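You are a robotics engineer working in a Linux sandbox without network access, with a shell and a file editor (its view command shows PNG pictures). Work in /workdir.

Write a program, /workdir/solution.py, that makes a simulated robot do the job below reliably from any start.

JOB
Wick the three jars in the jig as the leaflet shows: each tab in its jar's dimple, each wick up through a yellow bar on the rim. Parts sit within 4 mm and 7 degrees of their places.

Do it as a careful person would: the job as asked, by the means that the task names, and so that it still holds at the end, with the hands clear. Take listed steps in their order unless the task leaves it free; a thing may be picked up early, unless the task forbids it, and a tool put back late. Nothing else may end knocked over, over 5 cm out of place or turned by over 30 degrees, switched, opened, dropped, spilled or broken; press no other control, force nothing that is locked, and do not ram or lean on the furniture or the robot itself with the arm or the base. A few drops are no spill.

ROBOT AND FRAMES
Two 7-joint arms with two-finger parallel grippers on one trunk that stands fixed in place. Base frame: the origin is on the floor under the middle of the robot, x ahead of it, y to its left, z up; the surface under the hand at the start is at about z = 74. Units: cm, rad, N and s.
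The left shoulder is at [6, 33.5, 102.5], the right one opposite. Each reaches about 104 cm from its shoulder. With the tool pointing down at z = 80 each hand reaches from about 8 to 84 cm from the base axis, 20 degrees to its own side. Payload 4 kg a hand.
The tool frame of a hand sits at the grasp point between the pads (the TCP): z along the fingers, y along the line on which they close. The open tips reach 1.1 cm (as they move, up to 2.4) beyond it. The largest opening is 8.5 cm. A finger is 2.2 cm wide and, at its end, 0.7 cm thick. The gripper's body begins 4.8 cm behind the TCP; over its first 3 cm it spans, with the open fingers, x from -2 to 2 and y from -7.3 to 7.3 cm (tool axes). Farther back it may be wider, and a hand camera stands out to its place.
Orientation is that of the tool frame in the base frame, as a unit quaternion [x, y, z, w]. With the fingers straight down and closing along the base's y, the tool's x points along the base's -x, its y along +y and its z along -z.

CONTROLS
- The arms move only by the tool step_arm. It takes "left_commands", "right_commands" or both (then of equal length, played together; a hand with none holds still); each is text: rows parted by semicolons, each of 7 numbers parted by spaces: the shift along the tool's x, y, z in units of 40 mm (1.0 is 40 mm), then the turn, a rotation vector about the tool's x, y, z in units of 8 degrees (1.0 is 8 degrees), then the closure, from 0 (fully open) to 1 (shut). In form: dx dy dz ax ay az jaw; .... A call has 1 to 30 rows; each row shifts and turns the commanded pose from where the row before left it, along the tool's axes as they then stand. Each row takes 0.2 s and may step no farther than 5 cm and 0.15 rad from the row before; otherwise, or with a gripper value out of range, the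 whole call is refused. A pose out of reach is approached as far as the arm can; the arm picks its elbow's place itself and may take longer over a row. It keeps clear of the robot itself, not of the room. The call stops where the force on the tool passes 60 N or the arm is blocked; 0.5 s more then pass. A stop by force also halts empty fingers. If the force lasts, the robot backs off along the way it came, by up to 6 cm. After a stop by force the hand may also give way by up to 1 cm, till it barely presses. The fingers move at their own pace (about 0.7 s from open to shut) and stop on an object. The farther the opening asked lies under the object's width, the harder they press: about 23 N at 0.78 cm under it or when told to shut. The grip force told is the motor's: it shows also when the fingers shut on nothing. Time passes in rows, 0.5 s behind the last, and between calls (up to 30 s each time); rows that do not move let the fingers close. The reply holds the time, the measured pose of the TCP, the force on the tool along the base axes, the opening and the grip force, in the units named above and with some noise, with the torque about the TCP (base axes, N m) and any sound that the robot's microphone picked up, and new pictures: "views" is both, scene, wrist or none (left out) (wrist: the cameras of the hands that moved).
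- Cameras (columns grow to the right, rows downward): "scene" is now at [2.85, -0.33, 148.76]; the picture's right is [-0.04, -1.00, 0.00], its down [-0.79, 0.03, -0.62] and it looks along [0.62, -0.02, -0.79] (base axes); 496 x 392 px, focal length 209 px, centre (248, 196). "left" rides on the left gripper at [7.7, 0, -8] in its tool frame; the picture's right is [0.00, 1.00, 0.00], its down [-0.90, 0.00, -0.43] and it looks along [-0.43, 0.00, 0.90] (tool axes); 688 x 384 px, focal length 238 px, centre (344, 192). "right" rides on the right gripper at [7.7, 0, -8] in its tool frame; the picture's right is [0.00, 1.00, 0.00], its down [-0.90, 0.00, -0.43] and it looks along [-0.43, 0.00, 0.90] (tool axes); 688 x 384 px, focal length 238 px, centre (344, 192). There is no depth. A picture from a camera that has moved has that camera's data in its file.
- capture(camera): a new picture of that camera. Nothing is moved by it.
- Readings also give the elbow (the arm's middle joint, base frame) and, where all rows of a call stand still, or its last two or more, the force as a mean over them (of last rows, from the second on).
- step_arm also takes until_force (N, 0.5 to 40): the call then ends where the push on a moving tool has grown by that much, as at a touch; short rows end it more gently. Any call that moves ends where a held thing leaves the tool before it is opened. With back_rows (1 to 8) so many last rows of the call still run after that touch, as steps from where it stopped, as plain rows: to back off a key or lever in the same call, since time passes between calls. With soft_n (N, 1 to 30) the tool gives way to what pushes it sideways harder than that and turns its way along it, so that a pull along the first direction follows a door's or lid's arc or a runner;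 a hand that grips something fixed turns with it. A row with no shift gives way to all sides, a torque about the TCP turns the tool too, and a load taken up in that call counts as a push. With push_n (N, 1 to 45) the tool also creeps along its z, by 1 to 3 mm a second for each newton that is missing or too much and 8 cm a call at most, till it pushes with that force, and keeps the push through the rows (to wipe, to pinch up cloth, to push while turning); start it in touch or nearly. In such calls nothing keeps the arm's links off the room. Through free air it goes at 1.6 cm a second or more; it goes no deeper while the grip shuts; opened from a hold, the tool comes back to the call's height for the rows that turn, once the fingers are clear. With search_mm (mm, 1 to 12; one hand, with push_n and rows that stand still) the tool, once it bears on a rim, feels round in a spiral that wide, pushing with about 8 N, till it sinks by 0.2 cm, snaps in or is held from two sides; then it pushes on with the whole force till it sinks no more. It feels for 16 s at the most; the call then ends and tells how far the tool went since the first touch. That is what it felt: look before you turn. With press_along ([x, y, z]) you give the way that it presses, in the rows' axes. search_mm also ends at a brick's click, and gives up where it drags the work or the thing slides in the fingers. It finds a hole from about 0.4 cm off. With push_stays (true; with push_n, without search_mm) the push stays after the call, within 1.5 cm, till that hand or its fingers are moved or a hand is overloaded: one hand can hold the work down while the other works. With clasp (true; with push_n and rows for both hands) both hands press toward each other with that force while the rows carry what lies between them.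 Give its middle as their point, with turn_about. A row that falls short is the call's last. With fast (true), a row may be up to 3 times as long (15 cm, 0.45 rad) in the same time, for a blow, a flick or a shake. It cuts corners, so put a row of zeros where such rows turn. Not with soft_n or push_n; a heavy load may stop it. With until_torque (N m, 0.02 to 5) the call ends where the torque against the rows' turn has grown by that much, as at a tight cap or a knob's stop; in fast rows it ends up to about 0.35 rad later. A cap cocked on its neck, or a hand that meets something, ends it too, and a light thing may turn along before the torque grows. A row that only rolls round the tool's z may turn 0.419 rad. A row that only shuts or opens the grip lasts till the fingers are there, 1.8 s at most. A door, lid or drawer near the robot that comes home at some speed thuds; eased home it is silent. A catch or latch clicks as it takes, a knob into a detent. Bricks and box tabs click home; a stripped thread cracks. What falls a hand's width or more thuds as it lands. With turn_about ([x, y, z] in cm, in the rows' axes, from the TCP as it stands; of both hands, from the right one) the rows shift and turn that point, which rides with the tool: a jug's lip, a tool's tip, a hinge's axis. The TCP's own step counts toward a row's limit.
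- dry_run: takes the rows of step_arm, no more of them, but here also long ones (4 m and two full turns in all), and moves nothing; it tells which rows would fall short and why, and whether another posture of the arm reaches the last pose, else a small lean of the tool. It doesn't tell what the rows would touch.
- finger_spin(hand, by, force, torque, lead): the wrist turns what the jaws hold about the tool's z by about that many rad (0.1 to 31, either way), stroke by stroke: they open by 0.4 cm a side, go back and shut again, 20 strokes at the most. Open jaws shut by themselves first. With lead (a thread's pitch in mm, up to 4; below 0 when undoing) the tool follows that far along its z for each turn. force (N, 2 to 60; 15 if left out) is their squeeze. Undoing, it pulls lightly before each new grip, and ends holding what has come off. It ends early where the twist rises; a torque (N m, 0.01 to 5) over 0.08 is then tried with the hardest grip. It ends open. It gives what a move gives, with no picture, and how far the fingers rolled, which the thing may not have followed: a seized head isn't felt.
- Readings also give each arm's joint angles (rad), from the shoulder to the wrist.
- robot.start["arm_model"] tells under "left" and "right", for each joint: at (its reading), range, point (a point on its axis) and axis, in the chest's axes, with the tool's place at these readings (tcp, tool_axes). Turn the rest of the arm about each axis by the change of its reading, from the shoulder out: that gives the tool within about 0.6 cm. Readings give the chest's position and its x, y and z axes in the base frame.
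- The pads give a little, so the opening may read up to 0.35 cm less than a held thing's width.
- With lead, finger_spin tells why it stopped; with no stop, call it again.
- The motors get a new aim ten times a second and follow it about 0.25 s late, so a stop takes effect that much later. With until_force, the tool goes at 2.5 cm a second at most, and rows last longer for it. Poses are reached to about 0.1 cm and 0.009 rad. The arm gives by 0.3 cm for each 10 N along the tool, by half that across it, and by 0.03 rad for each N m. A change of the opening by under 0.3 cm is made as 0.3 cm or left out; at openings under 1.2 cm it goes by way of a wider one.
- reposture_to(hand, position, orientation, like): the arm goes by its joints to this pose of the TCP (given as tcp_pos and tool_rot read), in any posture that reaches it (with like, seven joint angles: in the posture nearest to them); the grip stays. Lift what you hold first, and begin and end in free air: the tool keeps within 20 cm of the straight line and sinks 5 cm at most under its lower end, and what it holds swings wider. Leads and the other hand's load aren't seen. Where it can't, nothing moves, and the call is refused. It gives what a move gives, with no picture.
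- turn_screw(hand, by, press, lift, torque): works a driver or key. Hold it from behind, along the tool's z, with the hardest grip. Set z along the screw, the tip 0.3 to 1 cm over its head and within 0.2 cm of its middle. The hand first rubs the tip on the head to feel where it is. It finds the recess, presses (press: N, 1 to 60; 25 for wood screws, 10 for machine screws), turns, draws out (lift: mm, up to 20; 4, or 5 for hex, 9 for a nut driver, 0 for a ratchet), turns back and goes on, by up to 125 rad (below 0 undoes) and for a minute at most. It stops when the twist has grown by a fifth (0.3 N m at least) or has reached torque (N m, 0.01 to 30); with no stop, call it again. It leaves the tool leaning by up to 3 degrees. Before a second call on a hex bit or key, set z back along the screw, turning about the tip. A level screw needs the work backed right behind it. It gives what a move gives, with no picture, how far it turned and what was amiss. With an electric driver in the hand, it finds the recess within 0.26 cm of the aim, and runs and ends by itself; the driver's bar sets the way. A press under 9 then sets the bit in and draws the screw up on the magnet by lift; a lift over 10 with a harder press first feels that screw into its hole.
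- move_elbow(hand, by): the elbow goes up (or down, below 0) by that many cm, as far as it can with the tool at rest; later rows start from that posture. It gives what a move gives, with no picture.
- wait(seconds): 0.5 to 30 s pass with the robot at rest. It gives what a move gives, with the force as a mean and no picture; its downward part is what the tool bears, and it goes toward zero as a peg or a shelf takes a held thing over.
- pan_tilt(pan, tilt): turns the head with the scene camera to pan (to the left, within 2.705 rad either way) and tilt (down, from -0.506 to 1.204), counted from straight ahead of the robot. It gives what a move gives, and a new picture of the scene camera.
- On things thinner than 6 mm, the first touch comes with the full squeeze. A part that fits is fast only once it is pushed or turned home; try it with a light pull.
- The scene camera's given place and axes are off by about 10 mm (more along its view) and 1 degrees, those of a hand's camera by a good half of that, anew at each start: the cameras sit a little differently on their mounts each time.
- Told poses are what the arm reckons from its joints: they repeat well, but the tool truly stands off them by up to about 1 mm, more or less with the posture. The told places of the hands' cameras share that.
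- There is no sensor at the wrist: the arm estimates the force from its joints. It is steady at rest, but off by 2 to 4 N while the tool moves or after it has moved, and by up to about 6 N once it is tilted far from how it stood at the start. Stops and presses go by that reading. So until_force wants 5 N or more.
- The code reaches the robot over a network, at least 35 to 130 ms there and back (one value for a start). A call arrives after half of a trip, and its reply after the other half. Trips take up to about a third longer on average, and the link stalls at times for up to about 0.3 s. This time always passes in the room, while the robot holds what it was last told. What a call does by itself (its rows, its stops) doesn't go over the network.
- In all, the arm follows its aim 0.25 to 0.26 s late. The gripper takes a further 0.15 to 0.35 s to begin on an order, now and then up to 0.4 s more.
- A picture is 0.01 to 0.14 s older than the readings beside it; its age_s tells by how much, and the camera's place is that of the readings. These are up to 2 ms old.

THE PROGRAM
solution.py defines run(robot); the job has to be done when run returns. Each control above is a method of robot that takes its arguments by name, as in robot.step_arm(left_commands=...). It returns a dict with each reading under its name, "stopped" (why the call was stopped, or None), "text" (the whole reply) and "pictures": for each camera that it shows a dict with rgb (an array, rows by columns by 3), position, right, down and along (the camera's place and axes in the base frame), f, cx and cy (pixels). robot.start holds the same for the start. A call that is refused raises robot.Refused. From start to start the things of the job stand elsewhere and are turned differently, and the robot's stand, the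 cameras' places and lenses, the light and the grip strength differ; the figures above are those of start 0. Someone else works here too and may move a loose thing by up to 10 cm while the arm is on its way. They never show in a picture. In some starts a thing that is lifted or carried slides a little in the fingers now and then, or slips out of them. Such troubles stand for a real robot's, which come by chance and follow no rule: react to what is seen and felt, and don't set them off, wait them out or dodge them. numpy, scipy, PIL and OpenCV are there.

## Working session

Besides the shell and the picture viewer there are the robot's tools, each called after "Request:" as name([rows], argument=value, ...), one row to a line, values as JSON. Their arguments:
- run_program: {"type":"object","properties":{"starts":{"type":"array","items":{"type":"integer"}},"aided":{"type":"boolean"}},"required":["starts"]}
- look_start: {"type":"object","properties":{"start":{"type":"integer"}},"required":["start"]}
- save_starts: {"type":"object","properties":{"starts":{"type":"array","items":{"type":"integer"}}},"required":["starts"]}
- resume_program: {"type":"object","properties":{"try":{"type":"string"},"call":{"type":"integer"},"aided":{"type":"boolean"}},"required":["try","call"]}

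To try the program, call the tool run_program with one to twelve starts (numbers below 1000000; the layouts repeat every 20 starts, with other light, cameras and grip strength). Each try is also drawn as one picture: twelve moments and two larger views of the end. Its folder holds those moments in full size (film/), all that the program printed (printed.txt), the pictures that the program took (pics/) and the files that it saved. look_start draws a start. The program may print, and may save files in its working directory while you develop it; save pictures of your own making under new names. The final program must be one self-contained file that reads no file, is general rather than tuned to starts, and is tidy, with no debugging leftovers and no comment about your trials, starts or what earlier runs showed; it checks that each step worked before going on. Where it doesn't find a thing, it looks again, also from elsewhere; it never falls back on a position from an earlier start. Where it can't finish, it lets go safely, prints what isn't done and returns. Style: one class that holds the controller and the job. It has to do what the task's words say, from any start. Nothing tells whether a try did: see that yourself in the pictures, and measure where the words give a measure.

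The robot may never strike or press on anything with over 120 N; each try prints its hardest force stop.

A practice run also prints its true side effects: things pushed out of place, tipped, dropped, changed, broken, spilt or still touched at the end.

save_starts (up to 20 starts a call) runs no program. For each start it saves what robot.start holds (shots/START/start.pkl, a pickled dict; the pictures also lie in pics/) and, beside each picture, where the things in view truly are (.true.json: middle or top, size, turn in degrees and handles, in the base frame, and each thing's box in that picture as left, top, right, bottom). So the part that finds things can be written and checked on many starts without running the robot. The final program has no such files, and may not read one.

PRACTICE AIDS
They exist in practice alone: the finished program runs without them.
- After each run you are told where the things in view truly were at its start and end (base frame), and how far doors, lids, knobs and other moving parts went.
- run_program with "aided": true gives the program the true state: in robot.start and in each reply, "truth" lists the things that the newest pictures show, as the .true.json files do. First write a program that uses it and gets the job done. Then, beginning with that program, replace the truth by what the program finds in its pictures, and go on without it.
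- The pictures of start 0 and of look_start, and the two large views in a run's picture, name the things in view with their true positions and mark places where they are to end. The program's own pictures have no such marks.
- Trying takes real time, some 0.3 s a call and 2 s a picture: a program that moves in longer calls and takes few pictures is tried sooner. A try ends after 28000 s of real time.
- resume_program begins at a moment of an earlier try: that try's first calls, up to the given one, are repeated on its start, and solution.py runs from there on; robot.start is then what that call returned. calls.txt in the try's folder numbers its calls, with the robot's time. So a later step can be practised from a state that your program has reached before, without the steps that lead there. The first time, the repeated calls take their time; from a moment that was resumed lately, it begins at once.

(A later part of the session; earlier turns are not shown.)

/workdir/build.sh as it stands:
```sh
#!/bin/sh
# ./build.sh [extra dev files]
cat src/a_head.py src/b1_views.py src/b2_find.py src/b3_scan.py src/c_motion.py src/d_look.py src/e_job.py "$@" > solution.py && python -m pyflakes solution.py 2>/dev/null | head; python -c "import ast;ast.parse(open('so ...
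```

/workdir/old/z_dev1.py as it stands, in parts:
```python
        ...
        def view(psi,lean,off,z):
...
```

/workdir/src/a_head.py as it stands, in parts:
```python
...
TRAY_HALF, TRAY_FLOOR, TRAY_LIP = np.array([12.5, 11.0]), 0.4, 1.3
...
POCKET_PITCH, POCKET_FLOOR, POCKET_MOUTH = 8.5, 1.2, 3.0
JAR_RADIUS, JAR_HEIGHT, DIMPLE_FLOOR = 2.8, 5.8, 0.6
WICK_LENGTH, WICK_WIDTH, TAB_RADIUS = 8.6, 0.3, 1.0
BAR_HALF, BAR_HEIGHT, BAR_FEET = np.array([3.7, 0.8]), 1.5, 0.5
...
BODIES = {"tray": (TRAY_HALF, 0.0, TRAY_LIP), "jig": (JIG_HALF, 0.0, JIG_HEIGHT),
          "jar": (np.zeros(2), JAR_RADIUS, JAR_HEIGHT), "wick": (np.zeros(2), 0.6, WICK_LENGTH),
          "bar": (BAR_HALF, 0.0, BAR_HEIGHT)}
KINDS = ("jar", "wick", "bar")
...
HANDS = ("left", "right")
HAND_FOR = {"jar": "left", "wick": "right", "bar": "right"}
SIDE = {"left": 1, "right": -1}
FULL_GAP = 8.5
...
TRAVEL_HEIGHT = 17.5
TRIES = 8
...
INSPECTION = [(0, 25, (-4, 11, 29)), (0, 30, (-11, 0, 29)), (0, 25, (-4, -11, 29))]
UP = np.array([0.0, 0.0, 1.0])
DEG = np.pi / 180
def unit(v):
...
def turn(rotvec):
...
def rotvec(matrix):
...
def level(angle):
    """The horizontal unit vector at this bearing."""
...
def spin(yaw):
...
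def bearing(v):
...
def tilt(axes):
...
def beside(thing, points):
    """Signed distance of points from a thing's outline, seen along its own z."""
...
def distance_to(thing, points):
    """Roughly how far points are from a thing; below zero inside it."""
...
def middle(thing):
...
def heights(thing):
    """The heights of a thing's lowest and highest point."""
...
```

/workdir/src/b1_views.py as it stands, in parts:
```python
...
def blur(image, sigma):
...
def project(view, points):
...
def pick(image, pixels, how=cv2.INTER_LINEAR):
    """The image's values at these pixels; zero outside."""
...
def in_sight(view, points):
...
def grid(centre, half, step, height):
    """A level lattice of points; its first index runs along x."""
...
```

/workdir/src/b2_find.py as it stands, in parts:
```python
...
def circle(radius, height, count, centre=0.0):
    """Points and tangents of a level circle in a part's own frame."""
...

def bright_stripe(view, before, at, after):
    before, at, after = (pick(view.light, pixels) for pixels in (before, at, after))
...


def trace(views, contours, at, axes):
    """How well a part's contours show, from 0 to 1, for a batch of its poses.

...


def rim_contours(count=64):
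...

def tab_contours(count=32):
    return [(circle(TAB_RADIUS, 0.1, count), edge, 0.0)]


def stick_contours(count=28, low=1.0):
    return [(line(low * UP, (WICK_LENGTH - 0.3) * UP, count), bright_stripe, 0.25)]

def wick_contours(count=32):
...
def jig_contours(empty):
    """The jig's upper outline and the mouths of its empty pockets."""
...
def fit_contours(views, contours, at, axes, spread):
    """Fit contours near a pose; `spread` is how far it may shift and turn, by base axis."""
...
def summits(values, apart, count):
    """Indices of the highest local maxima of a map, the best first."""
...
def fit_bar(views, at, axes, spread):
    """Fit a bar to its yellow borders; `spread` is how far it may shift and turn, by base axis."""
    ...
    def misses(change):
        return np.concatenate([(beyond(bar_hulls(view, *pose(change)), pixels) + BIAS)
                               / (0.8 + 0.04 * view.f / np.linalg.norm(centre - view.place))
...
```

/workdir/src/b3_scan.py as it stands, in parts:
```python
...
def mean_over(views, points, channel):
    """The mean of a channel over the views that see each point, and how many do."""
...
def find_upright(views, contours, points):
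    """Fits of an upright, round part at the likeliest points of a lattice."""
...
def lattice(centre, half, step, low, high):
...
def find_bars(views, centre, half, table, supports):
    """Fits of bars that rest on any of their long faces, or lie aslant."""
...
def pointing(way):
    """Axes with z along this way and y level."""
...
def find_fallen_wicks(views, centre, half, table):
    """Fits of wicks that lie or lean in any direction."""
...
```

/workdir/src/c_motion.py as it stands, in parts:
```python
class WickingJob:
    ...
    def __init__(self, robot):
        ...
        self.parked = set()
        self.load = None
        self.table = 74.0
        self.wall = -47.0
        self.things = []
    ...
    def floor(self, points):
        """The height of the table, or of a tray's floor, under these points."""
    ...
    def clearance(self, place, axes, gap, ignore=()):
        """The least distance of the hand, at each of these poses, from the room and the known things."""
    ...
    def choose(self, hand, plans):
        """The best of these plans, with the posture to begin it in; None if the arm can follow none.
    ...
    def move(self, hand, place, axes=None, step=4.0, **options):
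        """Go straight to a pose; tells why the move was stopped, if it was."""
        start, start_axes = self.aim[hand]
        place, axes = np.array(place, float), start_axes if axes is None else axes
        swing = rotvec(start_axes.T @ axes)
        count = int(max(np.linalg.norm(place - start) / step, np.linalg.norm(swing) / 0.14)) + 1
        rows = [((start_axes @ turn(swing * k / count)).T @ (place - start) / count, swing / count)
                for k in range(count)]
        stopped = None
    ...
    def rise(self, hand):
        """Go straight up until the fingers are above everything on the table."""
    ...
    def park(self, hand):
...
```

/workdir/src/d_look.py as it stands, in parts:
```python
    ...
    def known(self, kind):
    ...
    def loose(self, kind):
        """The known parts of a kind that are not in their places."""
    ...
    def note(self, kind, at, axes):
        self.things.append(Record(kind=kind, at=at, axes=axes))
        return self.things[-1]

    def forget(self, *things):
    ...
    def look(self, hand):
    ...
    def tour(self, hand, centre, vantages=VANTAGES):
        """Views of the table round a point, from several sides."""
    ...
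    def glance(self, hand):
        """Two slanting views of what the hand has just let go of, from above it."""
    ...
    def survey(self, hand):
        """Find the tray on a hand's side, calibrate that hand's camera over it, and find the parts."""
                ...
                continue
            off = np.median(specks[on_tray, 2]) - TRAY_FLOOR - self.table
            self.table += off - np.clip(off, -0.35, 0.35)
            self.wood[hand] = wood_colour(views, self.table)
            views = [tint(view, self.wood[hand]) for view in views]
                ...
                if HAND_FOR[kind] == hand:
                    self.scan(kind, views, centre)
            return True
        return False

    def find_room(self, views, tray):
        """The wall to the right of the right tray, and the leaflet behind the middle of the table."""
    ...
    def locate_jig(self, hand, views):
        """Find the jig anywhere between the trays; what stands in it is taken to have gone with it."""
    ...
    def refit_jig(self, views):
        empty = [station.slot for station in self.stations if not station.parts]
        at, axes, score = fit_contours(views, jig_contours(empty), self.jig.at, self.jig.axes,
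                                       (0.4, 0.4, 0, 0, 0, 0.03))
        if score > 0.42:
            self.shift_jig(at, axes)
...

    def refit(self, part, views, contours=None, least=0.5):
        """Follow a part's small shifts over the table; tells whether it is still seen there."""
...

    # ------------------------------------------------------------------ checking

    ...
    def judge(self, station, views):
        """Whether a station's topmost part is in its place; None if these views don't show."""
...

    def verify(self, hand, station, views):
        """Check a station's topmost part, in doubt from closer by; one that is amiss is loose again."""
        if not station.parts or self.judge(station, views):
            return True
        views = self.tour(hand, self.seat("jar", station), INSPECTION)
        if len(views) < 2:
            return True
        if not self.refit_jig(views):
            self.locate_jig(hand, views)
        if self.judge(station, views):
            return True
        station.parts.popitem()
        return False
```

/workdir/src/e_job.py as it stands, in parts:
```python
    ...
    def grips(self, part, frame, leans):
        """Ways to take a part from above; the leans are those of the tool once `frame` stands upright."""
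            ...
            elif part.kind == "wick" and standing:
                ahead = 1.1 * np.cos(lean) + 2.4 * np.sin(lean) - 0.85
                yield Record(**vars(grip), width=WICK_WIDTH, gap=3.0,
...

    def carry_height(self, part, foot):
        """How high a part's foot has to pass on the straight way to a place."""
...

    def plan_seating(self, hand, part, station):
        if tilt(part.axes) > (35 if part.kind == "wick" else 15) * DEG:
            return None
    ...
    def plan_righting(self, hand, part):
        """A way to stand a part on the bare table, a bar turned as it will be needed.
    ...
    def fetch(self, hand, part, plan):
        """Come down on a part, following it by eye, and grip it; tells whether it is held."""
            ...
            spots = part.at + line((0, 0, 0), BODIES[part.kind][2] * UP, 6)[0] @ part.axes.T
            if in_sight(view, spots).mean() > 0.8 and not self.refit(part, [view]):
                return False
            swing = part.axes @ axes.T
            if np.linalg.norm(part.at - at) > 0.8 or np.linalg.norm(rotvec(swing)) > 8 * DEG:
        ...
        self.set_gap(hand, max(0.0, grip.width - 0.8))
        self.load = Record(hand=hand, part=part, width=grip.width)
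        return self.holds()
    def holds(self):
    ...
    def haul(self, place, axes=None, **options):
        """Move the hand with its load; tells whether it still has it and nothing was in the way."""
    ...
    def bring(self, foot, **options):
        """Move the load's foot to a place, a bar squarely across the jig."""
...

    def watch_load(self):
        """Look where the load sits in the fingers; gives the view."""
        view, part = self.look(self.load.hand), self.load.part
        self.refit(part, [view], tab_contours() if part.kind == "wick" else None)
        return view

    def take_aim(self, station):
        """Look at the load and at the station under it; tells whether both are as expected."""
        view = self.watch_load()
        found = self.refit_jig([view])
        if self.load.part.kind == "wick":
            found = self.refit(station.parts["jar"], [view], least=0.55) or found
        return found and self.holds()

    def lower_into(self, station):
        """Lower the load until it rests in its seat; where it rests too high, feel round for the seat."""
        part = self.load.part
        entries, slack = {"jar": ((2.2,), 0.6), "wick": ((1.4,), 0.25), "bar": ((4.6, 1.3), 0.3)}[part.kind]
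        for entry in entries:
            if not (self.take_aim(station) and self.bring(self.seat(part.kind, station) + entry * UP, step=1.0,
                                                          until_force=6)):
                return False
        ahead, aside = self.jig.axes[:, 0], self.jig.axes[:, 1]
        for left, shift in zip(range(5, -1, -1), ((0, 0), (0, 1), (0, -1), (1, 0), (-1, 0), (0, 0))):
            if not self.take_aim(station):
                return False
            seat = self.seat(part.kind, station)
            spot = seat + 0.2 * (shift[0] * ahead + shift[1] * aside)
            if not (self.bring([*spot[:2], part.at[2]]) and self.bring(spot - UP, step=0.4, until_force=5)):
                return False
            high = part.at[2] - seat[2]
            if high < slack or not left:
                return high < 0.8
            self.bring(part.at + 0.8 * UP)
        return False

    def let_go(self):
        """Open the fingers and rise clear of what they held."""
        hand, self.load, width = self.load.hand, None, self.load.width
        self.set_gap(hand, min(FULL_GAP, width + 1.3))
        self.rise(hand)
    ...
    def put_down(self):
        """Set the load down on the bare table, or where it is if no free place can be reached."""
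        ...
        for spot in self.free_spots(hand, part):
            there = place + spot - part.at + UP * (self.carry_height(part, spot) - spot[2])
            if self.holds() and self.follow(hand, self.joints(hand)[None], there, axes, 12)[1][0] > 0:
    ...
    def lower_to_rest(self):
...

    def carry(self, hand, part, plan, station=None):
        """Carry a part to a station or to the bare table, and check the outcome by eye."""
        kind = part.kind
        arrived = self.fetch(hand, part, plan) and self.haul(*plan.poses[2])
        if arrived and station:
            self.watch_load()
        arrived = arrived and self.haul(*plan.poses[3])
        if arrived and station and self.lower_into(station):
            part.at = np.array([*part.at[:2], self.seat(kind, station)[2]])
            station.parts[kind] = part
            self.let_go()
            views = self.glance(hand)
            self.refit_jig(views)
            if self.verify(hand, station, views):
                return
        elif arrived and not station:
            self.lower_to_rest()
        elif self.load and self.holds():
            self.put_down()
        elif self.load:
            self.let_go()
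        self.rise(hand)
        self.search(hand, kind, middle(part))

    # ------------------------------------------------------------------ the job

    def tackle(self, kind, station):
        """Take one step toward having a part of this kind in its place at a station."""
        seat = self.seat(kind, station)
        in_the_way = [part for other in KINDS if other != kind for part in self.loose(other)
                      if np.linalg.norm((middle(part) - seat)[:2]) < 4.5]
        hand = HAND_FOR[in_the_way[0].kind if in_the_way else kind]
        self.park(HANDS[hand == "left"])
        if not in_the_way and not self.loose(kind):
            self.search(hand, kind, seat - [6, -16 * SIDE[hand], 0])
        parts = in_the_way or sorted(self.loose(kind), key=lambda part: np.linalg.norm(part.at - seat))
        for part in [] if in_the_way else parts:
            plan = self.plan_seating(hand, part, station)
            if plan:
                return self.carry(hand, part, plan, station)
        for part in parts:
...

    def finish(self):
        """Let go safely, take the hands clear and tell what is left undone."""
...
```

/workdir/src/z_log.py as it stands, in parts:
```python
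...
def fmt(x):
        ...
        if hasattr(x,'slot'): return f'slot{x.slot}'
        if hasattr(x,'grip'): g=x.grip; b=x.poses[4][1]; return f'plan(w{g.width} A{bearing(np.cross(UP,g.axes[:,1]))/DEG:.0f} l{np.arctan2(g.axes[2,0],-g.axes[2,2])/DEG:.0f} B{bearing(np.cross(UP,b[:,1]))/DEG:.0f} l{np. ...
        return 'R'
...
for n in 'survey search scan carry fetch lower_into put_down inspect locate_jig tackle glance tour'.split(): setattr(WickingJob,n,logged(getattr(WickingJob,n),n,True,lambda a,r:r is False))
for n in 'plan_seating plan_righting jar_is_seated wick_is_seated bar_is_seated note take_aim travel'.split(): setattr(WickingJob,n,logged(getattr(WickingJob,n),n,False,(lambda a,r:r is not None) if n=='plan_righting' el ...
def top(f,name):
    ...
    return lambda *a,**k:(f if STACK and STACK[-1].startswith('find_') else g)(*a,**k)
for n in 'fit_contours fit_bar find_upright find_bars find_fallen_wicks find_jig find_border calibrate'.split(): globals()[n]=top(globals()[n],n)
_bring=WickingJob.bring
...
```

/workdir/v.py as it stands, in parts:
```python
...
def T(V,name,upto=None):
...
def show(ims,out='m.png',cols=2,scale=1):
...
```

```bash
cd /workdir && sed -i '/^BIAS = 0.5$/d; s/(beyond(bar_hulls(view, \*pose(change)), pixels) + BIAS)/beyond(bar_hulls(view, *pose(change)), pixels)/' src/b2_find.py && python3 t12.py && cat > t13.py <<'E'
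# wick-in-jar evidence, per group of views
from w import *
import collections
def groups(run,hi=9999,hand='right'):
    G=[]
    for n,c,f,r in L(run)[0]:
        if c!=hand or n>hi or n==0: continue
        if 'tour' in r['tag'] or 'glance' in r['tag']:
            if G and G[-1][0]==r['tag'] and n-G[-1][1][-1]<=4 and len(G[-1][1])<(5 if 'search' in r['tag'] else 6 if 'survey' in r['tag'] else 3): G[-1][1].append(n)
            else: G.append((r['tag'],[n]))
    return G
if __name__=='__main__':
  R=collections.defaultdict(list)
  for run,hi in (('008_start1',330),('009_start5',484),('009_start6',300),('009_start8',400),('009_start13',416),('009_start17',200)):
    for tag,ns in groups(run,hi):
        V=W(run,ns[0],ns[-1]); tt=[t for v in V for t in v.truth]
        for j in T(V,'candle jar'):
            if abs(j['centre'][2]-78.1)>.2: continue
            seat=np.array([*j['centre'][:2],75.8]); U=[v for v in V if in_sight(v,seat+circle(2,5.,8)[0]).mean()>.8]
            if len(U)<2: continue
            w=[t for t in tt if t['name']=='tabbed wick' and np.linalg.norm(np.array(t['centre'][:2])-seat[:2])<3]; b=[t for t in tt if t['name']=='centring bar' and np.linalg.norm(np.array(t['centre'][:2])-seat[:2])<3]
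            if b or (w and (w[0]['tilt']>2 or np.linalg.norm(np.array(w[0]['centre'][:2])-seat[:2])>.3)): continue
            a,A,s=fit_contours(U,wick_contours(),seat,np.eye(3),(.3,.3,0,.1,.1,0))
            c=stick_contours(); c2=[(c[0][0],stripe,.25)]
            row=(s,trace(U,c,a[None],A)[0],trace(U,c2,a[None],A)[0],trace(U,tab_contours(),a[None],A)[0],np.linalg.norm(a-seat),tilt(A)/DEG)
            R[(tag.split('/')[-1]+str(len(U)>3),bool(w))].append(row)
            if w and row[1]<.42: print(run,ns[0],tag,len(U),np.round(row,2))
  for k,a in sorted(R.items()): a=np.array(a); print(k,len(a),'min',np.round(a.min(0),2),'max',np.round(a.max(0),2))
E
python3 t13.py
```

```text
far 155 err95 [0.14 0.16 1.12] max [0.2  0.23 2.72] score [0.53 0.81 0.98] bias 0.11
mid 40 err95 [0.08 0.16 1.01] max [0.09 0.19 1.49] score [0.83 0.87 0.96] bias 0.21
near 15 err95 [0.07 0.09 0.49] max [0.09 0.1  0.5 ] score [0.77 0.84 0.95] bias 0.2
held 91 err95 [0.25 0.12 0.79] max [0.41 0.18 1.11] score [0.84 0.93 0.97] bias -0.14
jarmid 59 err95 [0.12 0.1  1.  ] max [0.19 0.1  1.7 ] score [0.94 0.95 0.98] bias -0.08
jarfar 22 err95 [0.12 0.08 0.65] max [0.12 0.16 1.37] score [0.95 0.95 0.97] bias -0.02
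jarnear 1 err95 [0.06 0.01 0.37] max [0.06 0.01 0.37] score [0.97 0.97 0.97] bias -0.16
3 [('start8', 318, 'far', [-0.09, 0.12, -0.61, 0.53]), ('start8', 396, 'far', [-0.07, 0.08, 0.39, 0.55]), ('start17', 11, 'far', [0.06, -0.08, 0.06, 0.53])]
008_start1 170 search/tour 2 [0.23 0.09 0.49 0.35 0.16 1.85]
008_start1 306 search/tour 3 [0.39 0.34 0.66 0.44 0.11 0.91]
009_start8 204 carry/glance 2 [0.45 0.39 0.6  0.46 0.37 4.13]
009_start8 261 search/tour 4 [0.38 0.22 0.72 0.5  0.01 1.31]
009_start8 316 search/tour 4 [0.35 0.15 0.68 0.48 0.11 0.51]
009_start8 328 search/tour 5 [0.45 0.39 0.75 0.5  0.04 0.65]
009_start8 356 search/tour 4 [0.35 0.19 0.71 0.46 0.1  0.91]
009_start8 368 search/tour 5 [0.45 0.4  0.73 0.5  0.08 0.41]
009_start13 291 search/tour 2 [0.39 0.24 0.71 0.48 0.09 0.18]
('glanceFalse', False) 5 min [ 0.11 -0.05  0.19  0.24  0.02  2.03] max [0.27 0.06 0.3  0.53 0.46 5.39]
('glanceFalse', True) 28 min [0.44 0.39 0.6  0.33 0.02 0.  ] max [0.63 0.82 0.83 0.5  0.4  4.13]
('tourFalse', False) 1 min [ 0.14 -0.03  0.14  0.21  0.31  1.42] max [ 0.14 -0.03  0.14  0.21  0.31  1.42]
('tourFalse', True) 18 min [0.23 0.09 0.49 0.35 0.02 0.  ] max [0.61 0.8  0.81 0.5  0.26 2.03]
('tourTrue', False) 7 min [ 0.06 -0.15  0.17  0.21  0.05  1.03] max [0.15 0.01 0.3  0.35 0.16 2.73]
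('tourTrue', True) 29 min [0.35 0.15 0.68 0.4  0.01 0.18] max [0.63 0.75 0.81 0.53 0.14 1.31]
```

```bash
cd /workdir && cat > q.py <<'E'
from w import *
V=W('009_start5',100,124,'tour'); ims=[]
for v in V[:12]:
    t=[t for t in v.truth if t['name']=='candle jar' and t['tilt']>45]
    if t: tt=t[0]
    ims.append(crop(v,(67.3,12.4,76.8),55,330))
print(tt); show(ims,'m.png',5)
E
python3 q.py
```

```text
{'name': 'candle jar', 'centre': [67.3, 12.4, 76.8], 'size': [5.6, 5.6, 5.8], 'yaw': -84.0, 'tilt': 90, 'foot_top_z': [73.0, 80.6]}
```

View /workdir/m.png

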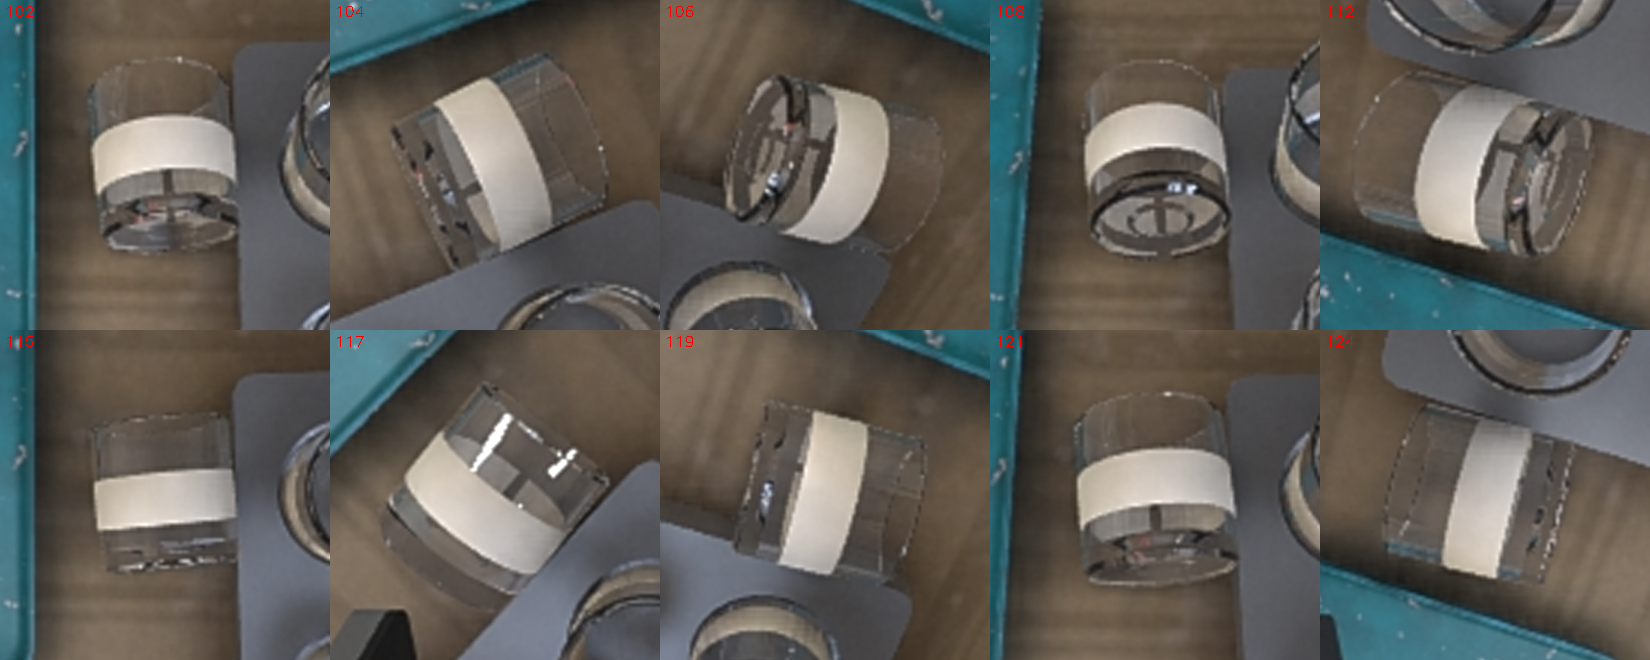

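```bash
cd /workdir && cat > q.py <<'E'
from w import *
V=W('009_start5',17,33,'tour'); V=[v for v in V if v.hand=='left']
J=[fit_contours(V,rim_contours(),np.array(t['centre'])-2.9*UP,np.eye(3),(.4,.4,0,0,0,0))[0] for t in T(V,'candle jar')]
zs=np.arange(0,6.2,.1)
print('upright',[(round(z,1),round(float(np.mean([trace(V,[(circle(2.82,z,40),edge,0.)],j[None],np.eye(3))[0] for j in J])),2)) for z in zs])
V=W('009_start5',100,124,'tour')
c=np.array([67.3,12.4,76.8]); best=None
for yaw in np.arange(0,180,3)*DEG:
    A=pointing(level(yaw)); zs=np.arange(-3.4,3.5,.1)
    s=np.array([trace(V,[(circle(2.82,z,40),edge,0.)],c[None],A)[0] for z in zs[20:50:2]])
    if best is None or s.max()>best[0]: best=s.max(),yaw
A=pointing(level(best[1])); print(best[1]/DEG)
for m in (edge,stripe): print([(round(z,1),round(float(trace(V,[(circle(2.82 if m is edge else 2.65,z,40),m,0. if m is edge else .2)],c[None],A)[0]),2)) for z in zs[::1] ])
E
python3 q.py | sed 's/np.float64//g; s/[()]//g; s/, /,/g'
```

```text
upright [0.0,0.55,0.1,0.55,0.2,0.55,0.3,0.55,0.4,0.55,0.5,0.55,0.6,0.55,0.7,0.55,0.8,0.56,0.9,0.56,1.0,0.57,1.1,0.58,1.2,0.59,1.3,0.59,1.4,0.59,1.5,0.59,1.6,0.58,1.7,0.56,1.8,0.54,1.9,0.52,2.0,0.5,2.1,0.49,2.2,0.48,2.3,0.48,2.4,0.48,2.5,0.48,2.6,0.48,2.7,0.48,2.8,0.48,2.9,0.48,3.0,0.49,3.1,0.51,3.2,0.52,3.3,0.54,3.4,0.56,3.5,0.57,3.6,0.57,3.7,0.56,3.8,0.54,3.9,0.53,4.0,0.51,4.1,0.5,4.2,0.5,4.3,0.5,4.4,0.51,4.5,0.51,4.6,0.51,4.7,0.52,4.8,0.53,4.9,0.54,5.0,0.55,5.1,0.56,5.2,0.58,5.3,0.59,5.4,0.61,5.5,0.63,5.6,0.67,5.7,0.7,5.8,0.7,5.9,0.67,6.0,0.63,6.1,0.6]
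6.0
[-3.4,0.28,-3.3,0.31,-3.2,0.35,-3.1,0.39,-3.0,0.45,-2.9,0.48,-2.8,0.5,-2.7,0.48,-2.6,0.44,-2.5,0.39,-2.4,0.38,-2.3,0.39,-2.2,0.4,-2.1,0.4,-2.0,0.41,-1.9,0.37,-1.8,0.34,-1.7,0.32,-1.6,0.31,-1.5,0.34,-1.4,0.4,-1.3,0.52,-1.2,0.58,-1.1,0.57,-1.0,0.45,-0.9,0.32,-0.8,0.31,-0.7,0.3,-0.6,0.29,-0.5,0.29,-0.4,0.29,-0.3,0.29,-0.2,0.28,-0.1,0.27,0.0,0.26,0.1,0.26,0.2,0.26,0.3,0.26,0.4,0.27,0.5,0.31,0.6,0.42,0.7,0.5,0.8,0.52,0.9,0.49,1.0,0.38,1.1,0.31,1.2,0.31,1.3,0.31,1.4,0.3,1.5,0.28,1.6,0.26,1.7,0.25,1.8,0.24,1.9,0.24,2.0,0.24,2.1,0.24,2.2,0.24,2.3,0.25,2.4,0.25,2.5,0.27,2.6,0.31,2.7,0.34,2.8,0.37,2.9,0.4,3.0,0.37,3.1,0.32,3.2,0.27,3.3,0.25,3.4,0.23]
[-3.4,0.26,-3.3,0.3,-3.2,0.38,-3.1,0.46,-3.0,0.48,-2.9,0.44,-2.8,0.53,-2.7,0.54,-2.6,0.47,-2.5,0.43,-2.4,0.42,-2.3,0.41,-2.2,0.44,-2.1,0.45,-2.0,0.39,-1.9,0.42,-1.8,0.42,-1.7,0.36,-1.6,0.33,-1.5,0.4,-1.4,0.48,-1.3,0.55,-1.2,0.49,-1.1,0.46,-1.0,0.52,-0.9,0.48,-0.8,0.36,-0.7,0.28,-0.6,0.25,-0.5,0.22,-0.4,0.19,-0.3,0.2,-0.2,0.2,-0.1,0.19,0.0,0.19,0.1,0.18,0.2,0.18,0.3,0.18,0.4,0.19,0.5,0.3,0.6,0.42,0.7,0.45,0.8,0.4,0.9,0.43,1.0,0.47,1.1,0.42,1.2,0.34,1.3,0.3,1.4,0.27,1.5,0.26,1.6,0.24,1.7,0.24,1.8,0.23,1.9,0.22,2.0,0.21,2.1,0.22,2.2,0.23,2.3,0.24,2.4,0.25,2.5,0.28,2.6,0.3,2.7,0.33,2.8,0.38,2.9,0.37,3.0,0.32,3.1,0.33,3.2,0.31,3.3,0.26,3.4,0.22]
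```

```bash
cd /workdir && python3 - <<'E'
def sub(p,*pairs):
    s=open(p).read()
    for a,b in pairs:
        assert s.count(a)==1,(p,s.count(a),a)
        s=s.replace(a,b)
    open(p,'w').write(s)
def cut(p,start,end,new):
    s=open(p).read(); i=s.index(start); j=s.index(end,i) if end else len(s)
    open(p,'w').write(s[:i]+new+s[j:])
open('ed.py','w').write('''def sub(p,*pairs):
    s=open(p).read()
    for a,b in pairs:
        assert s.count(a)==1,(p,s.count(a),a)
        s=s.replace(a,b)
    open(p,'w').write(s)
def cut(p,start,end,new):
    s=open(p).read(); i=s.index(start); j=s.index(end,i) if end else len(s)
    open(p,'w').write(s[:i]+new+s[j:])
''')
sub('src/a_head.py',("JAR_RADIUS, JAR_HEIGHT, DIMPLE_FLOOR = 2.8, 5.8, 0.6\n","JAR_RADIUS, JAR_HEIGHT, JAR_LABEL, DIMPLE_FLOOR = 2.8, 5.8, (1.67, 3.67), 0.6\n"))
cut('src/b2_find.py',"def bright_stripe","def trace",'''def even_stripe(view, before, at, after):
    """A stripe with much the same colour on both sides."""
    before, at, after = (pick(view.colour, pixels) for pixels in (before, at, after))
    step = np.linalg.norm(at - (before + after) / 2, axis=-1) - 0.4 * np.linalg.norm(before - after, axis=-1)
    return step / (np.abs(step) + 0.12)


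''')
sub('src/b2_find.py',("bright_stripe, 0.25","even_stripe, 0.25"),
("def tab_contours",'''def jar_contours(count=40):
    """Foot, label and rim, which show however a jar lies."""
    return [(circle(JAR_RADIUS, z, count), edge, 0.0) for z in (0.05, *JAR_LABEL, JAR_HEIGHT)]


def tab_contours'''))
open('src/b3_scan.py','a').write('''

def find_fallen_jars(views, centre, half, table):
    """Fits of jars that lie or lean in any direction."""
    def edges(view):
        steep = np.linalg.norm(cv2.morphologyEx(view.colour, cv2.MORPH_GRADIENT, np.ones((3, 3))), axis=-1)
        return blur(steep / (steep + 0.3), 1.0)

    step, margin, lifts = 0.3, 15, 10
    points = lattice(centre, half + margin * step, step, table, table + 11.7)
    volume = mean_over(views, points, edges)[0]
    size, rings = len(volume) - 2 * margin, np.concatenate([curve[0] for curve, _, _ in jar_contours(14)])
    best, ways = np.zeros((size, size)), np.zeros((size, size, 2, 3))
    for lean in np.arange(18, 100, 12) * DEG:
        for yaw in np.arange(0, 2 * np.pi, 12 * DEG / np.sin(lean)):
            way = np.sin(lean) * level(yaw) + np.cos(lean) * UP
            foot = JAR_RADIUS * np.sin(lean) * UP - JAR_HEIGHT / 2 * way * [1, 1, 0]
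            cells = np.round((foot + rings @ pointing(way).T) / step).astype(int) + [margin, margin, 0]
            scores = sum(volume[i:i + size, j:j + size, k:k + lifts] for i, j, k in cells)
            better = scores.max(2) > best
            best[better], ways[better, 0] = scores.max(2)[better], way
            ways[better, 1] = foot + np.outer(scores.argmax(2)[better] * step, UP)
    fits = []
    for i, j in summits(best, 5, 8):
        way, foot = ways[i, j]
        foot = foot + points[i + margin, j + margin, 0]
        for at, to in ((foot, way), (foot + sum(JAR_LABEL) * way, -way)):
            at, axes, score = fit_contours(views, jar_contours(), at, pointing(to), (0.5, 0.5, 0.5, 0.15, 0.15, 0.15))
            fits.append((at, pointing(axes[:, 2]), score))
    return fits
''')
E
cat > q.py <<'E'
from w import *
from t13 import groups
for tag,ns in groups('009_start5',200,'left'):
    if 'search' not in tag: continue
    V=W('009_start5',ns[0],ns[-1]); c=np.mean([v.place for v in V],0)*[1,1,0]+74*UP; t=time.time()
    F=sorted(find_fallen_jars(V,c,18,74.),key=lambda f:-f[2])
    print(ns[0],np.round(c),round(time.time()-t,1),[(np.round(a+2.9*A[:,2],1).tolist(),round(tilt(A)/DEG),round(bearing(A[:,2])/DEG),round(float(s),2)) for a,A,s in F[:7]])
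    if ns[0]>150: break
E
python3 q.py
```

```text
102 [56. 10. 74.] 10.6 [([67.4, 12.4, 76.8], 90, 4, 0.51), ([67.4, 4.7, 77.9], 16, 154, 0.5), ([58.9, 3.8, 77.2], 165, -100, 0.5), ([59.0, 3.9, 77.7], 15, 80, 0.5), ([67.6, 4.7, 77.3], 163, -24, 0.49), ([61.0, 20.2, 77.5], 18, -88, 0.46), ([61.0, 20.4, 77.1], 162, 89, 0.46)]
115 [66. 11. 74.] 10.0 [([58.7, 4.0, 77.5], 164, -135, 0.53), ([58.7, 4.1, 77.8], 16, 47, 0.53), ([67.3, 12.4, 76.8], 90, 7, 0.49), ([67.7, 4.0, 77.2], 163, -60, 0.48), ([67.8, 4.2, 77.5], 18, 118, 0.47), ([67.0, 12.4, 76.8], 95, -172, 0.43), ([62.0, 20.1, 77.5], 18, -45, 0.42)]
127 [44. 11. 74.] 9.7 [([60.2, 3.9, 78.3], 140, -19, 0.48), ([59.9, 4.0, 78.6], 39, 161, 0.47), ([60.5, 20.2, 77.6], 19, -134, 0.43), ([60.5, 20.4, 77.1], 160, 44, 0.43), ([50.2, 4.4, 78.0], 17, 115, 0.4), ([50.3, 4.2, 77.4], 163, -60, 0.39), ([60.5, 23.3, 76.7], 92, 94, 0.37)]
139 [65. -9. 74.] 9.5 [([63.8, -27.3, 79.7], 65, -86, 0.57), ([61.2, -16.9, 77.9], 80, -116, 0.54), ([61.5, -16.5, 77.8], 100, 64, 0.54), ([58.6, 4.9, 77.5], 18, -51, 0.53), ([58.5, 5.0, 77.3], 161, 125, 0.53), ([63.9, -27.1, 79.7], 114, 94, 0.5), ([67.5, 6.0, 78.4], 41, -92, 0.5)]
151 [47. -8. 74.] 9.9 [([60.1, -17.2, 77.3], 80, -164, 0.52), ([60.4, -17.1, 77.3], 102, 14, 0.51), ([56.7, -25.8, 77.8], 64, -45, 0.5), ([56.5, -25.6, 77.6], 119, 134, 0.5), ([58.8, 4.3, 80.0], 42, -129, 0.47), ([59.0, 4.5, 79.8], 138, 51, 0.47), ([61.4, 9.9, 80.0], 42, -112, 0.42)]
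```

```bash
cd /workdir && python3 - <<'E'
from ed import *
sub('src/b3_scan.py',('''

def find_fallen_jars''','''

def label_shows(views, at, axes):
    """How clearly a jar at this pose shows its cream label against the glass above it, from 0 to 1."""
    outward = level(np.arange(0, 360, 10) * DEG) @ axes.T
    label, glass = (at + JAR_RADIUS * outward + z * axes[:, 2] for z in (np.mean(JAR_LABEL), 4.6))
    marks = [0.0]
    for view in views:
        facing = ((unit(view.place - label) * outward).sum(1) > 0.25) & in_sight(view, label)
        light, teal, yellow = pick(view.colour, project(view, label)).T
        cream = (np.abs(teal - 0.15) < 0.25) & (np.abs(yellow + 0.2) < 0.35)
        marks.extend((cream * np.clip((light - pick(view.light, project(view, glass))) / 0.2, 0, 1))[facing])
    return np.mean(marks)


def find_fallen_jars'''),("            fits.append((at, pointing(axes[:, 2]), score))\n    return fits\n","            fits.append((at, pointing(axes[:, 2]), score + 0.3 * label_shows(views, at, axes)))\n    return fits\n") if 0 else ("0.15, 0.15, 0.15))\n            fits.append((at, pointing(axes[:, 2]), score))","0.15, 0.15, 0.15))\n            fits.append((at, pointing(axes[:, 2]), score + 0.3 * label_shows(views, at, axes)))"))

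# ---------------- looking
p='src/d_look.py'
sub(p,("Record(kind=kind, at=at, axes=axes))\n        return","Record(kind=kind, at=at, axes=axes, misses=0))\n        return"),
("""            off = np.median(specks[on_tray, 2]) - TRAY_FLOOR - self.table
            self.table += off - np.clip(off, -0.35, 0.35)
""","""            table = np.percentile(specks[on_tray, 2], 15) - TRAY_FLOOR
            if abs(table - self.table) > 0.3:
                self.table = table
"""),
("""                    self.scan(kind, views, centre)
            return True
""","""                    self.scan(kind, views, centre)
                    if len(self.known(kind)) < 3:
                        self.search(hand, kind, centre)
            return True
"""),
("""        at, axes, score = fit_contours(views, jig_contours(empty), self.jig.at, self.jig.axes,
                                       (0.4, 0.4, 0, 0, 0, 0.03))
""","""        spread = np.array([0.4, 0.4, 0, 0, 0, 0.03]) / (2 if len(views) == 1 else 1)
        at, axes, score = fit_contours(views, jig_contours(empty), self.jig.at, self.jig.axes, spread)
"""))
cut(p,"    def refit(self, part","    # ------------------------------------------------------------------ checking",'''    def refit(self, part, views, contours=None, least=0.48):
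        """Follow a part's small shifts over the table; tells whether it is still seen there."""
        fallen = tilt(part.axes) > 45 * DEG
        if part.kind == "bar":
            at, axes, score = fit_bar(views, part.at, part.axes, (1, 1, 0, 0, 0, 0.3))
        else:
            shape = wick_contours if part.kind == "wick" else jar_contours if fallen else rim_contours
            at, axes, score = fit_contours(views, contours or shape(), part.at, part.axes,
                                           (0.5, 0.5, 0, 0, 0, 0.1 * fallen))
            score += 0.3 * label_shows(views, at, axes) - 0.1 if shape is jar_contours else 0.0
        if score > least:
            part.at, part.axes = at, axes
        return score > least

    def footing(self, points):
        """The height at which an upright jar or wick would stand at these points."""
        height = np.where(beside(self.jig, points) < 0, heights(self.jig)[1], self.floor(points))
        for station in self.stations:
            seat = self.seat("jar", station)
            inside = np.linalg.norm((points - seat)[..., :2], axis=-1) < 2.0
            height = np.where(inside, seat[2] + (DIMPLE_FLOOR + 0.2) * bool(station.parts), height)
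        return height

    def scan(self, kind, views, centre, half=18.0):
        """Find anew the loose parts of a kind round a point."""
        def supports(spot):
            tops = [heights(thing)[1] for thing in (self.jig, *self.known("jar")) if beside(thing, spot) < 0]
            return [self.floor(spot), *tops, *(top - BAR_FEET for top in tops[1:])]

        def take(fits, least):
            for at, axes, score in sorted(fits, key=lambda fit: -fit[2]):
                spot = middle(Record(kind=kind, at=at, axes=axes))
                if (score > least and len(self.known(kind)) < 3
                        and all(np.linalg.norm(middle(part) - spot) > apart for part in self.known(kind))
                        and all(distance_to(leaflet, spot) > 0.5 for leaflet in self.known("leaflet"))):
                    self.note(kind, at, axes)

        apart = {"jar": 5.0, "wick": 1.0, "bar": 1.3}[kind]
        before = [part for part in self.loose(kind) if np.abs(middle(part) - centre)[:2].max() < half - 4]
        self.forget(*before)
        points = grid(centre, half, 0.2, self.table)
        points[..., 2] = self.footing(points)
        if kind == "bar":
            take(find_bars(views, centre, half, self.table, supports), 0.6)
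        elif kind == "jar":
            take(find_upright(views, rim_contours, points), 0.53)
            if len(self.known(kind)) < 3:
                take(find_fallen_jars(views, centre, half, self.table), 0.62)
        else:
            take(find_upright(views, wick_contours, points), 0.56)
            if len(self.known(kind)) < 3:
                take(find_fallen_wicks(views, centre, half, self.table), 0.58)
        for old, new in itertools.product(before, self.loose(kind)):
            if np.linalg.norm(middle(old) - middle(new)) < 1:
                new.misses = old.misses

    def search(self, hand, kind, near):
        """Look for the parts of a kind, first round a point and then farther afield."""
        near = np.array([*near[:2], self.table])
        farther = [np.array([x, y * SIDE[hand], self.table]) for x in (44, 66) for y in (-14, 12, 36)]
        for centre in [near, *sorted(farther, key=lambda spot: np.linalg.norm(spot - near))]:
            views = self.tour(hand, centre)
            if len(views) >= 3:
                self.scan(kind, views, centre)
                if len(self.known(kind)) == 3:
                    return

''')
cut(p,"    def verify(self",None,'''    def verify(self, hand, station, views):
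        """Check a station's topmost part, in doubt from closer by; one that is amiss is loose again."""
        if not station.parts or self.strays(station) or self.judge(station, views):
            return True
        views = self.tour(hand, self.seat("jar", station), INSPECTION)
        if len(views) < 2 or self.judge(station, views):
            return True
        station.parts.popitem()
        return False

    def strays(self, station):
        """The loose parts that are in the way at a station, the highest first."""
        seat = self.seat("jar", station)
        near = [part for kind in KINDS for part in self.loose(kind)
                if distance_to(part, np.array([*seat[:2], middle(part)[2]])) < JAR_RADIUS + 0.5]
        return sorted(near, key=lambda part: (part.kind != "bar", -middle(part)[2]))

    def inspect(self, hand):
        """Look the whole jig over; tells whether all that was placed is still in its place."""
        self.park(HANDS[hand == "left"])
        views = self.tour(hand, self.jig.at, INSPECTION)
        if len(views) >= 2 and not self.refit_jig(views):
            self.locate_jig(hand, views)
        for station in self.stations:
            kind = KINDS[len(station.parts) - 1]
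            if not self.verify(hand, station, views):
                self.search(hand, kind, self.seat("jar", station))
                return False
        return True
''')

# ---------------- job
p='src/e_job.py'
cut(p,"    def carry_height","    def plan_seating",'''    def carry_heights(self, part, foot):
        """How low a part's foot can pass at first, for what share of the straight way, and how high after."""
        way = np.linspace(middle(part), foot, 41) * [1, 1, 0]
        reach = {"jar": 5.2, "wick": 3.0, "bar": 8.0}[part.kind]
        tops = [heights(thing)[1] * (distance_to(thing, way + middle(thing)[2] * UP) < reach)
                for thing in self.things if thing is not part and thing.kind != "leaflet"]
        need = np.maximum.accumulate(np.max(tops, 0).clip(max(self.table + TRAY_LIP, heights(part)[0]))) + 1
        step = np.argmax(np.arange(41) * (need[-1] - need))
        return need[step], step / 40, need[-1]

    def plan_carry(self, hand, part, goals, frame, leans, slack=0.0):
        """The best way to carry a part to one of the goals: (foot, yaw of `frame` there, cost)."""
        extra = 4.0 * (tilt(frame) > 40 * DEG)
        profiles = [self.carry_heights(part, foot) for foot, _, _ in goals]
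        under = [wick for wick in self.known("wick") if np.linalg.norm((wick.at - goals[0][0])[:2]) < 1]
        plans = []
        for grip in self.grips(part, frame, leans):
            room = min(self.clearance(grip.place[None], grip.axes[None], gap, [part])[0]
                       for gap in (grip.gap, grip.width))
            if room < 0.15:
                continue
            grip.cost += 2 * max(0, 1 - room) + self.dice.uniform(0, min(part.misses, 3))
            swings = spin(np.array([yaw for _, yaw, _ in goals])) @ frame.T
            places = (np.array([foot for foot, _, _ in goals]) + UP * BODIES[part.kind][2] / 2
                      + swings @ (grip.place - middle(part)))
            rooms = self.clearance(places + slack * UP, swings @ grip.axes, min(FULL_GAP, grip.width + 1.2),
                                   [part, *under])
            hover = np.array([*grip.place[:2], max(self.table + TRAVEL_HEIGHT, grip.place[2] + 8)])
            for (foot, yaw, cost), (low, share, high), swing, place, there in zip(goals, profiles, swings, places, rooms):
                if there < 0.3 or np.linalg.norm(rotvec(swing)) > 160 * DEG:
                    continue
                cost += grip.cost + 2 * max(0, 0.8 - there)
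                cost += 0.8 * abs(np.sin(grip.heading + yaw - bearing(self.jig.axes[:, 0]))) * (part.kind != "bar")
                start, end = grip.place + UP * (extra - heights(part)[0]), place + UP * (extra - foot[2])
                between, halfway = start + share * (end - start), turn(share * rotvec(swing)) @ grip.axes
                poses = [(hover, grip.axes), (grip.place, grip.axes), (start + low * UP, grip.axes),
                         (between + low * UP, halfway), (between + high * UP, halfway),
                         (end + high * UP, swing @ grip.axes), (place + slack * UP, swing @ grip.axes)]
                plans.append(Record(poses=poses, cost=cost, grip=grip, foot=foot))
        return self.choose(hand, plans)

''')
sub(p,("""        if tilt(part.axes) > (35 if part.kind == "wick" else 15) * DEG:""","""        if tilt(part.axes) > 10 * DEG:"""),
("""            if in_sight(view, spots).mean() > 0.8 and not self.refit(part, [view]):
                return False
""","""            if in_sight(view, spots).mean() > 0.8 and not self.refit(part, [view]) and part.misses < 2:
                return False
"""),
("""        self.load = Record(hand=hand, part=part, width=grip.width)""","""        self.load = Record(hand=hand, part=part, width=grip.width, slid=0.0)"""),
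("""            there = place + spot - part.at + UP * (self.carry_height(part, spot) - spot[2])""","""            there = place + spot - part.at + UP * (self.carry_heights(part, spot)[2] - spot[2])"""),
("""                ahead = 1.1 * np.cos(lean)""","""                grip.cost += 1.0 * (lean > 30 * DEG)
                ahead = 1.1 * np.cos(lean)"""))
cut(p,"    def watch_load","    def let_go",'''    def watch_load(self):
        """Look how far the load has slid between the pads; gives the view."""
        load, part = self.load, self.load.part
        view, seen = self.look(load.hand), Record(**vars(part))
        contours = tab_contours() if part.kind == "wick" else None
        if contours and in_sight(view, part.at + contours[0][0][0]).mean() < 0.4:
            return view
        if self.refit(seen, [view], contours):
            way = unit(np.cross(UP, self.aim[load.hand][1][:, 1]))
            slide = (seen.at - part.at) @ way
            if abs(load.slid + slide) < 0.8 and np.linalg.norm(seen.at - part.at - slide * way) < 0.45:
                part.at, load.slid = part.at + slide * way, load.slid + slide
        return view

    def take_aim(self, station):
        """Look at the load and at the station under it; tells whether both are as expected."""
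        view = self.watch_load()
        found = self.refit_jig([view])
        if self.load.part.kind == "wick":
            found = self.refit(station.parts["jar"], [view], least=0.55) or found
        return found and self.holds()

    def touch_down(self, spot):
        """Lower the load on to a spot; tells how far above it the load comes to rest."""
        part = self.load.part
        rests = self.bring([*spot[:2], part.at[2]]) and self.bring(spot - UP, step=0.4, until_force=6)
        return part.at[2] - spot[2] if rests else np.inf

    def lower_into(self, station):
        """Lower the load until it rests in its seat; where it rests too high, feel round for the seat."""
        part = self.load.part
        entries, slack = {"jar": ((2.2,), 0.65), "wick": ((1.4,), 0.22), "bar": ((4.6, 1.3), 0.35)}[part.kind]
        for entry in entries:
            if not (self.take_aim(station)
                    and self.bring(self.seat(part.kind, station) + entry * UP, step=1.0, until_force=6)):
                return False
        if not self.take_aim(station):
            return False
        seat = self.seat(part.kind, station)
        shifts = ((0, 0), (0, 1), (0, -1), (1, 0), (-1, 0))
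        spots, highs = [seat + 0.25 * self.jig.axes[:, :2] @ shift for shift in shifts], []
        for spot in spots:
            highs.append(self.touch_down(spot))
            if highs[-1] < slack or highs[-1] < min(highs[0] - 0.25, slack + 0.3):
                return True
            if not (np.isfinite(highs[-1]) and self.bring(part.at + 0.8 * UP)):
                return False
        highs[0] -= 0.15
        return min(highs) < slack + 0.3 and np.isfinite(self.touch_down(spots[np.argmin(highs)]))

''')
cut(p,"    def carry(self","    def finish",'''    def carry(self, hand, part, plan, station=None):
        """Carry a part to a station or to the bare table; tells whether it is then seen seated."""
        arrived = self.fetch(hand, part, plan) and all(self.haul(*pose) for pose in plan.poses[2:5])
        if arrived and station:
            self.watch_load()
        arrived = arrived and self.haul(*plan.poses[5])
        if arrived and station and self.lower_into(station):
            part.at = np.array([*part.at[:2], self.seat(part.kind, station)[2]])
            station.parts[part.kind] = part
            self.let_go()
            views = self.glance(hand)
            self.refit_jig(views)
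            if self.verify(hand, station, views):
                return True
        elif arrived and not station:
            self.lower_to_rest()
        elif self.load and self.holds():
            self.put_down()
        elif self.load:
            self.let_go()
        part.misses += 1
        self.rise(hand)
        self.search(hand, part.kind, middle(part))
        return False

    # ------------------------------------------------------------------ the job

    def tackle(self, kind, station):
        """Take one step toward having a part of this kind at a station; tells whether it is now there."""
        seat, strays = self.seat(kind, station), self.strays(station)
        hand = HAND_FOR[strays[0].kind if strays else kind]
        self.park(HANDS[hand == "left"])
        if not strays and not self.loose(kind):
            self.search(hand, kind, seat - [6, -16 * SIDE[hand], 0])
        parts = strays[:1] or sorted(self.loose(kind), key=lambda part: (
            part.misses, self.carry_heights(part, seat)[2], np.linalg.norm(part.at - seat)))
        for part in [] if strays else parts:
            plan = self.plan_seating(hand, part, station)
            if plan:
                return self.carry(hand, part, plan, station)
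        for part in parts:
            plan = self.plan_righting(hand, part)
            if plan:
                return self.carry(hand, part, plan)
        station.tries[kind] += TRIES // 2
        return False

    def next_step(self):
        """All jars, then all wicks, then all bars, each first to the pocket farthest from their side."""
        for done, kind in enumerate(KINDS):
            source = np.array([62.0, 35.0 * SIDE[HAND_FOR[kind]], self.table])
            for station in sorted(self.stations, key=lambda s: -np.linalg.norm(self.seat("jar", s) - source)):
                if len(station.parts) == done and station.tries[kind] < TRIES:
                    return kind, station
        return None, None

    def work(self):
        for hand in ("right", "left"):
            self.park(HANDS[hand == "left"])
            if not self.survey(hand):
                print(f"The things on the {hand} were not found.")
                return
        checked_by = None
        while True:
            kind, station = self.next_step()
            hand = HAND_FOR.get(kind, "right")
            if checked_by != hand or kind is None:
                checked_by = hand if self.inspect(hand) else None
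                if checked_by and kind is None:
                    return
            else:
                station.tries[kind] += 1
                if not self.tackle(kind, station):
                    checked_by = None

''')
sub('src/c_motion.py',("        self.load = None\n","        self.load = None\n        self.dice = np.random.default_rng(0)\n"),
("""        start, start_axes = self.aim[hand]
        place, axes = np.array(place, float), start_axes if axes is None else axes
        swing = rotvec(start_axes.T @ axes)
""","""        start, start_axes = self.aim[hand]
        place, axes = np.array(place, float), start_axes if axes is None else axes
        swing = rotvec(start_axes.T @ axes)
        if np.linalg.norm([*(place - start), *(10 * swing)]) < 0.01:
            return None
"""))
sub('src/z_log.py',("g=x.grip; b=x.poses[4][1]","g=x.grip; b=x.poses[-1][1]"),("find_fallen_wicks find_jig","find_fallen_wicks find_fallen_jars find_jig"),("' note take_aim travel'","' note take_aim travel'") if 0 else ("note take_aim travel","note take_aim travel touch_down"))
E
./build.sh src/z_log.py; python3 q.py; python3 t13.py | tail -6
```

```text
1601 solution.py
102 [56. 10. 74.] 11.0 [([67.4, 12.4, 76.8], 90, 4, 0.8), ([66.9, 12.3, 76.8], 90, -177, 0.73), ([67.6, 4.7, 77.3], 163, -24, 0.66), ([59.0, 3.9, 77.7], 15, 80, 0.65), ([58.9, 3.8, 77.2], 165, -100, 0.61), ([65.2, 12.2, 76.8], 94, -176, 0.57), ([67.4, 4.7, 77.9], 16, 154, 0.5)]
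115 [66. 11. 74.] 9.8 [([67.3, 12.4, 76.8], 90, 7, 0.78), ([67.0, 12.4, 76.8], 95, -172, 0.72), ([58.7, 4.0, 77.5], 164, -135, 0.64), ([58.7, 4.1, 77.8], 16, 47, 0.57), ([51.9, 4.4, 77.6], 138, -164, 0.55), ([67.2, 15.3, 76.8], 89, 2, 0.5), ([67.7, 4.0, 77.2], 163, -60, 0.48)]
127 [44. 11. 74.] 9.8 [([60.2, 3.9, 78.3], 140, -19, 0.48), ([61.7, 13.9, 80.1], 77, 86, 0.47), ([59.9, 4.0, 78.6], 39, 161, 0.47), ([61.6, 7.9, 80.3], 30, 145, 0.47), ([28.2, 1.4, 79.4], 40, 18, 0.45), ([61.9, 7.9, 79.9], 149, -36, 0.43), ([60.5, 20.2, 77.6], 19, -134, 0.43)]
139 [65. -9. 74.] 10.1 [([63.8, -27.3, 79.7], 65, -86, 0.59), ([58.5, 5.0, 77.3], 161, 125, 0.58), ([61.2, -16.9, 77.9], 80, -116, 0.54), ([61.5, -16.5, 77.8], 100, 64, 0.54), ([58.6, 4.9, 77.5], 18, -51, 0.53), ([58.0, -25.8, 76.8], 90, -38, 0.52), ([63.9, -27.1, 79.7], 114, 94, 0.5)]
151 [47. -8. 74.] 10.2 [([56.7, -25.8, 77.8], 64, -45, 0.53), ([60.1, -17.2, 77.3], 80, -164, 0.52), ([60.4, -17.1, 77.3], 102, 14, 0.51), ([63.0, 10.0, 79.9], 114, 159, 0.51), ([63.4, 9.9, 80.1], 66, -22, 0.51), ([56.5, -25.6, 77.6], 119, 134, 0.5), ([58.8, 4.3, 80.0], 42, -129, 0.47)]
('glanceFalse', False) 5 min [0.16 0.02 0.2  0.25 0.08 2.21] max [0.33 0.18 0.34 0.56 0.5  6.1 ]
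('glanceFalse', True) 28 min [0.55 0.67 0.74 0.35 0.01 0.  ] max [0.64 0.81 0.83 0.57 0.18 1.1 ]
('tourFalse', False) 1 min [0.13 0.04 0.15 0.17 0.1  1.46] max [0.13 0.04 0.15 0.17 0.1  1.46]
('tourFalse', True) 18 min [0.44 0.54 0.61 0.35 0.02 0.18] max [0.62 0.79 0.81 0.5  0.19 1.99]
('tourTrue', False) 7 min [ 0.11 -0.03  0.18  0.22  0.04  0.41] max [0.21 0.08 0.32 0.34 0.16 3.08]
('tourTrue', True) 29 min [0.49 0.62 0.71 0.4  0.02 0.18] max [0.64 0.78 0.81 0.53 0.18 1.16]
```

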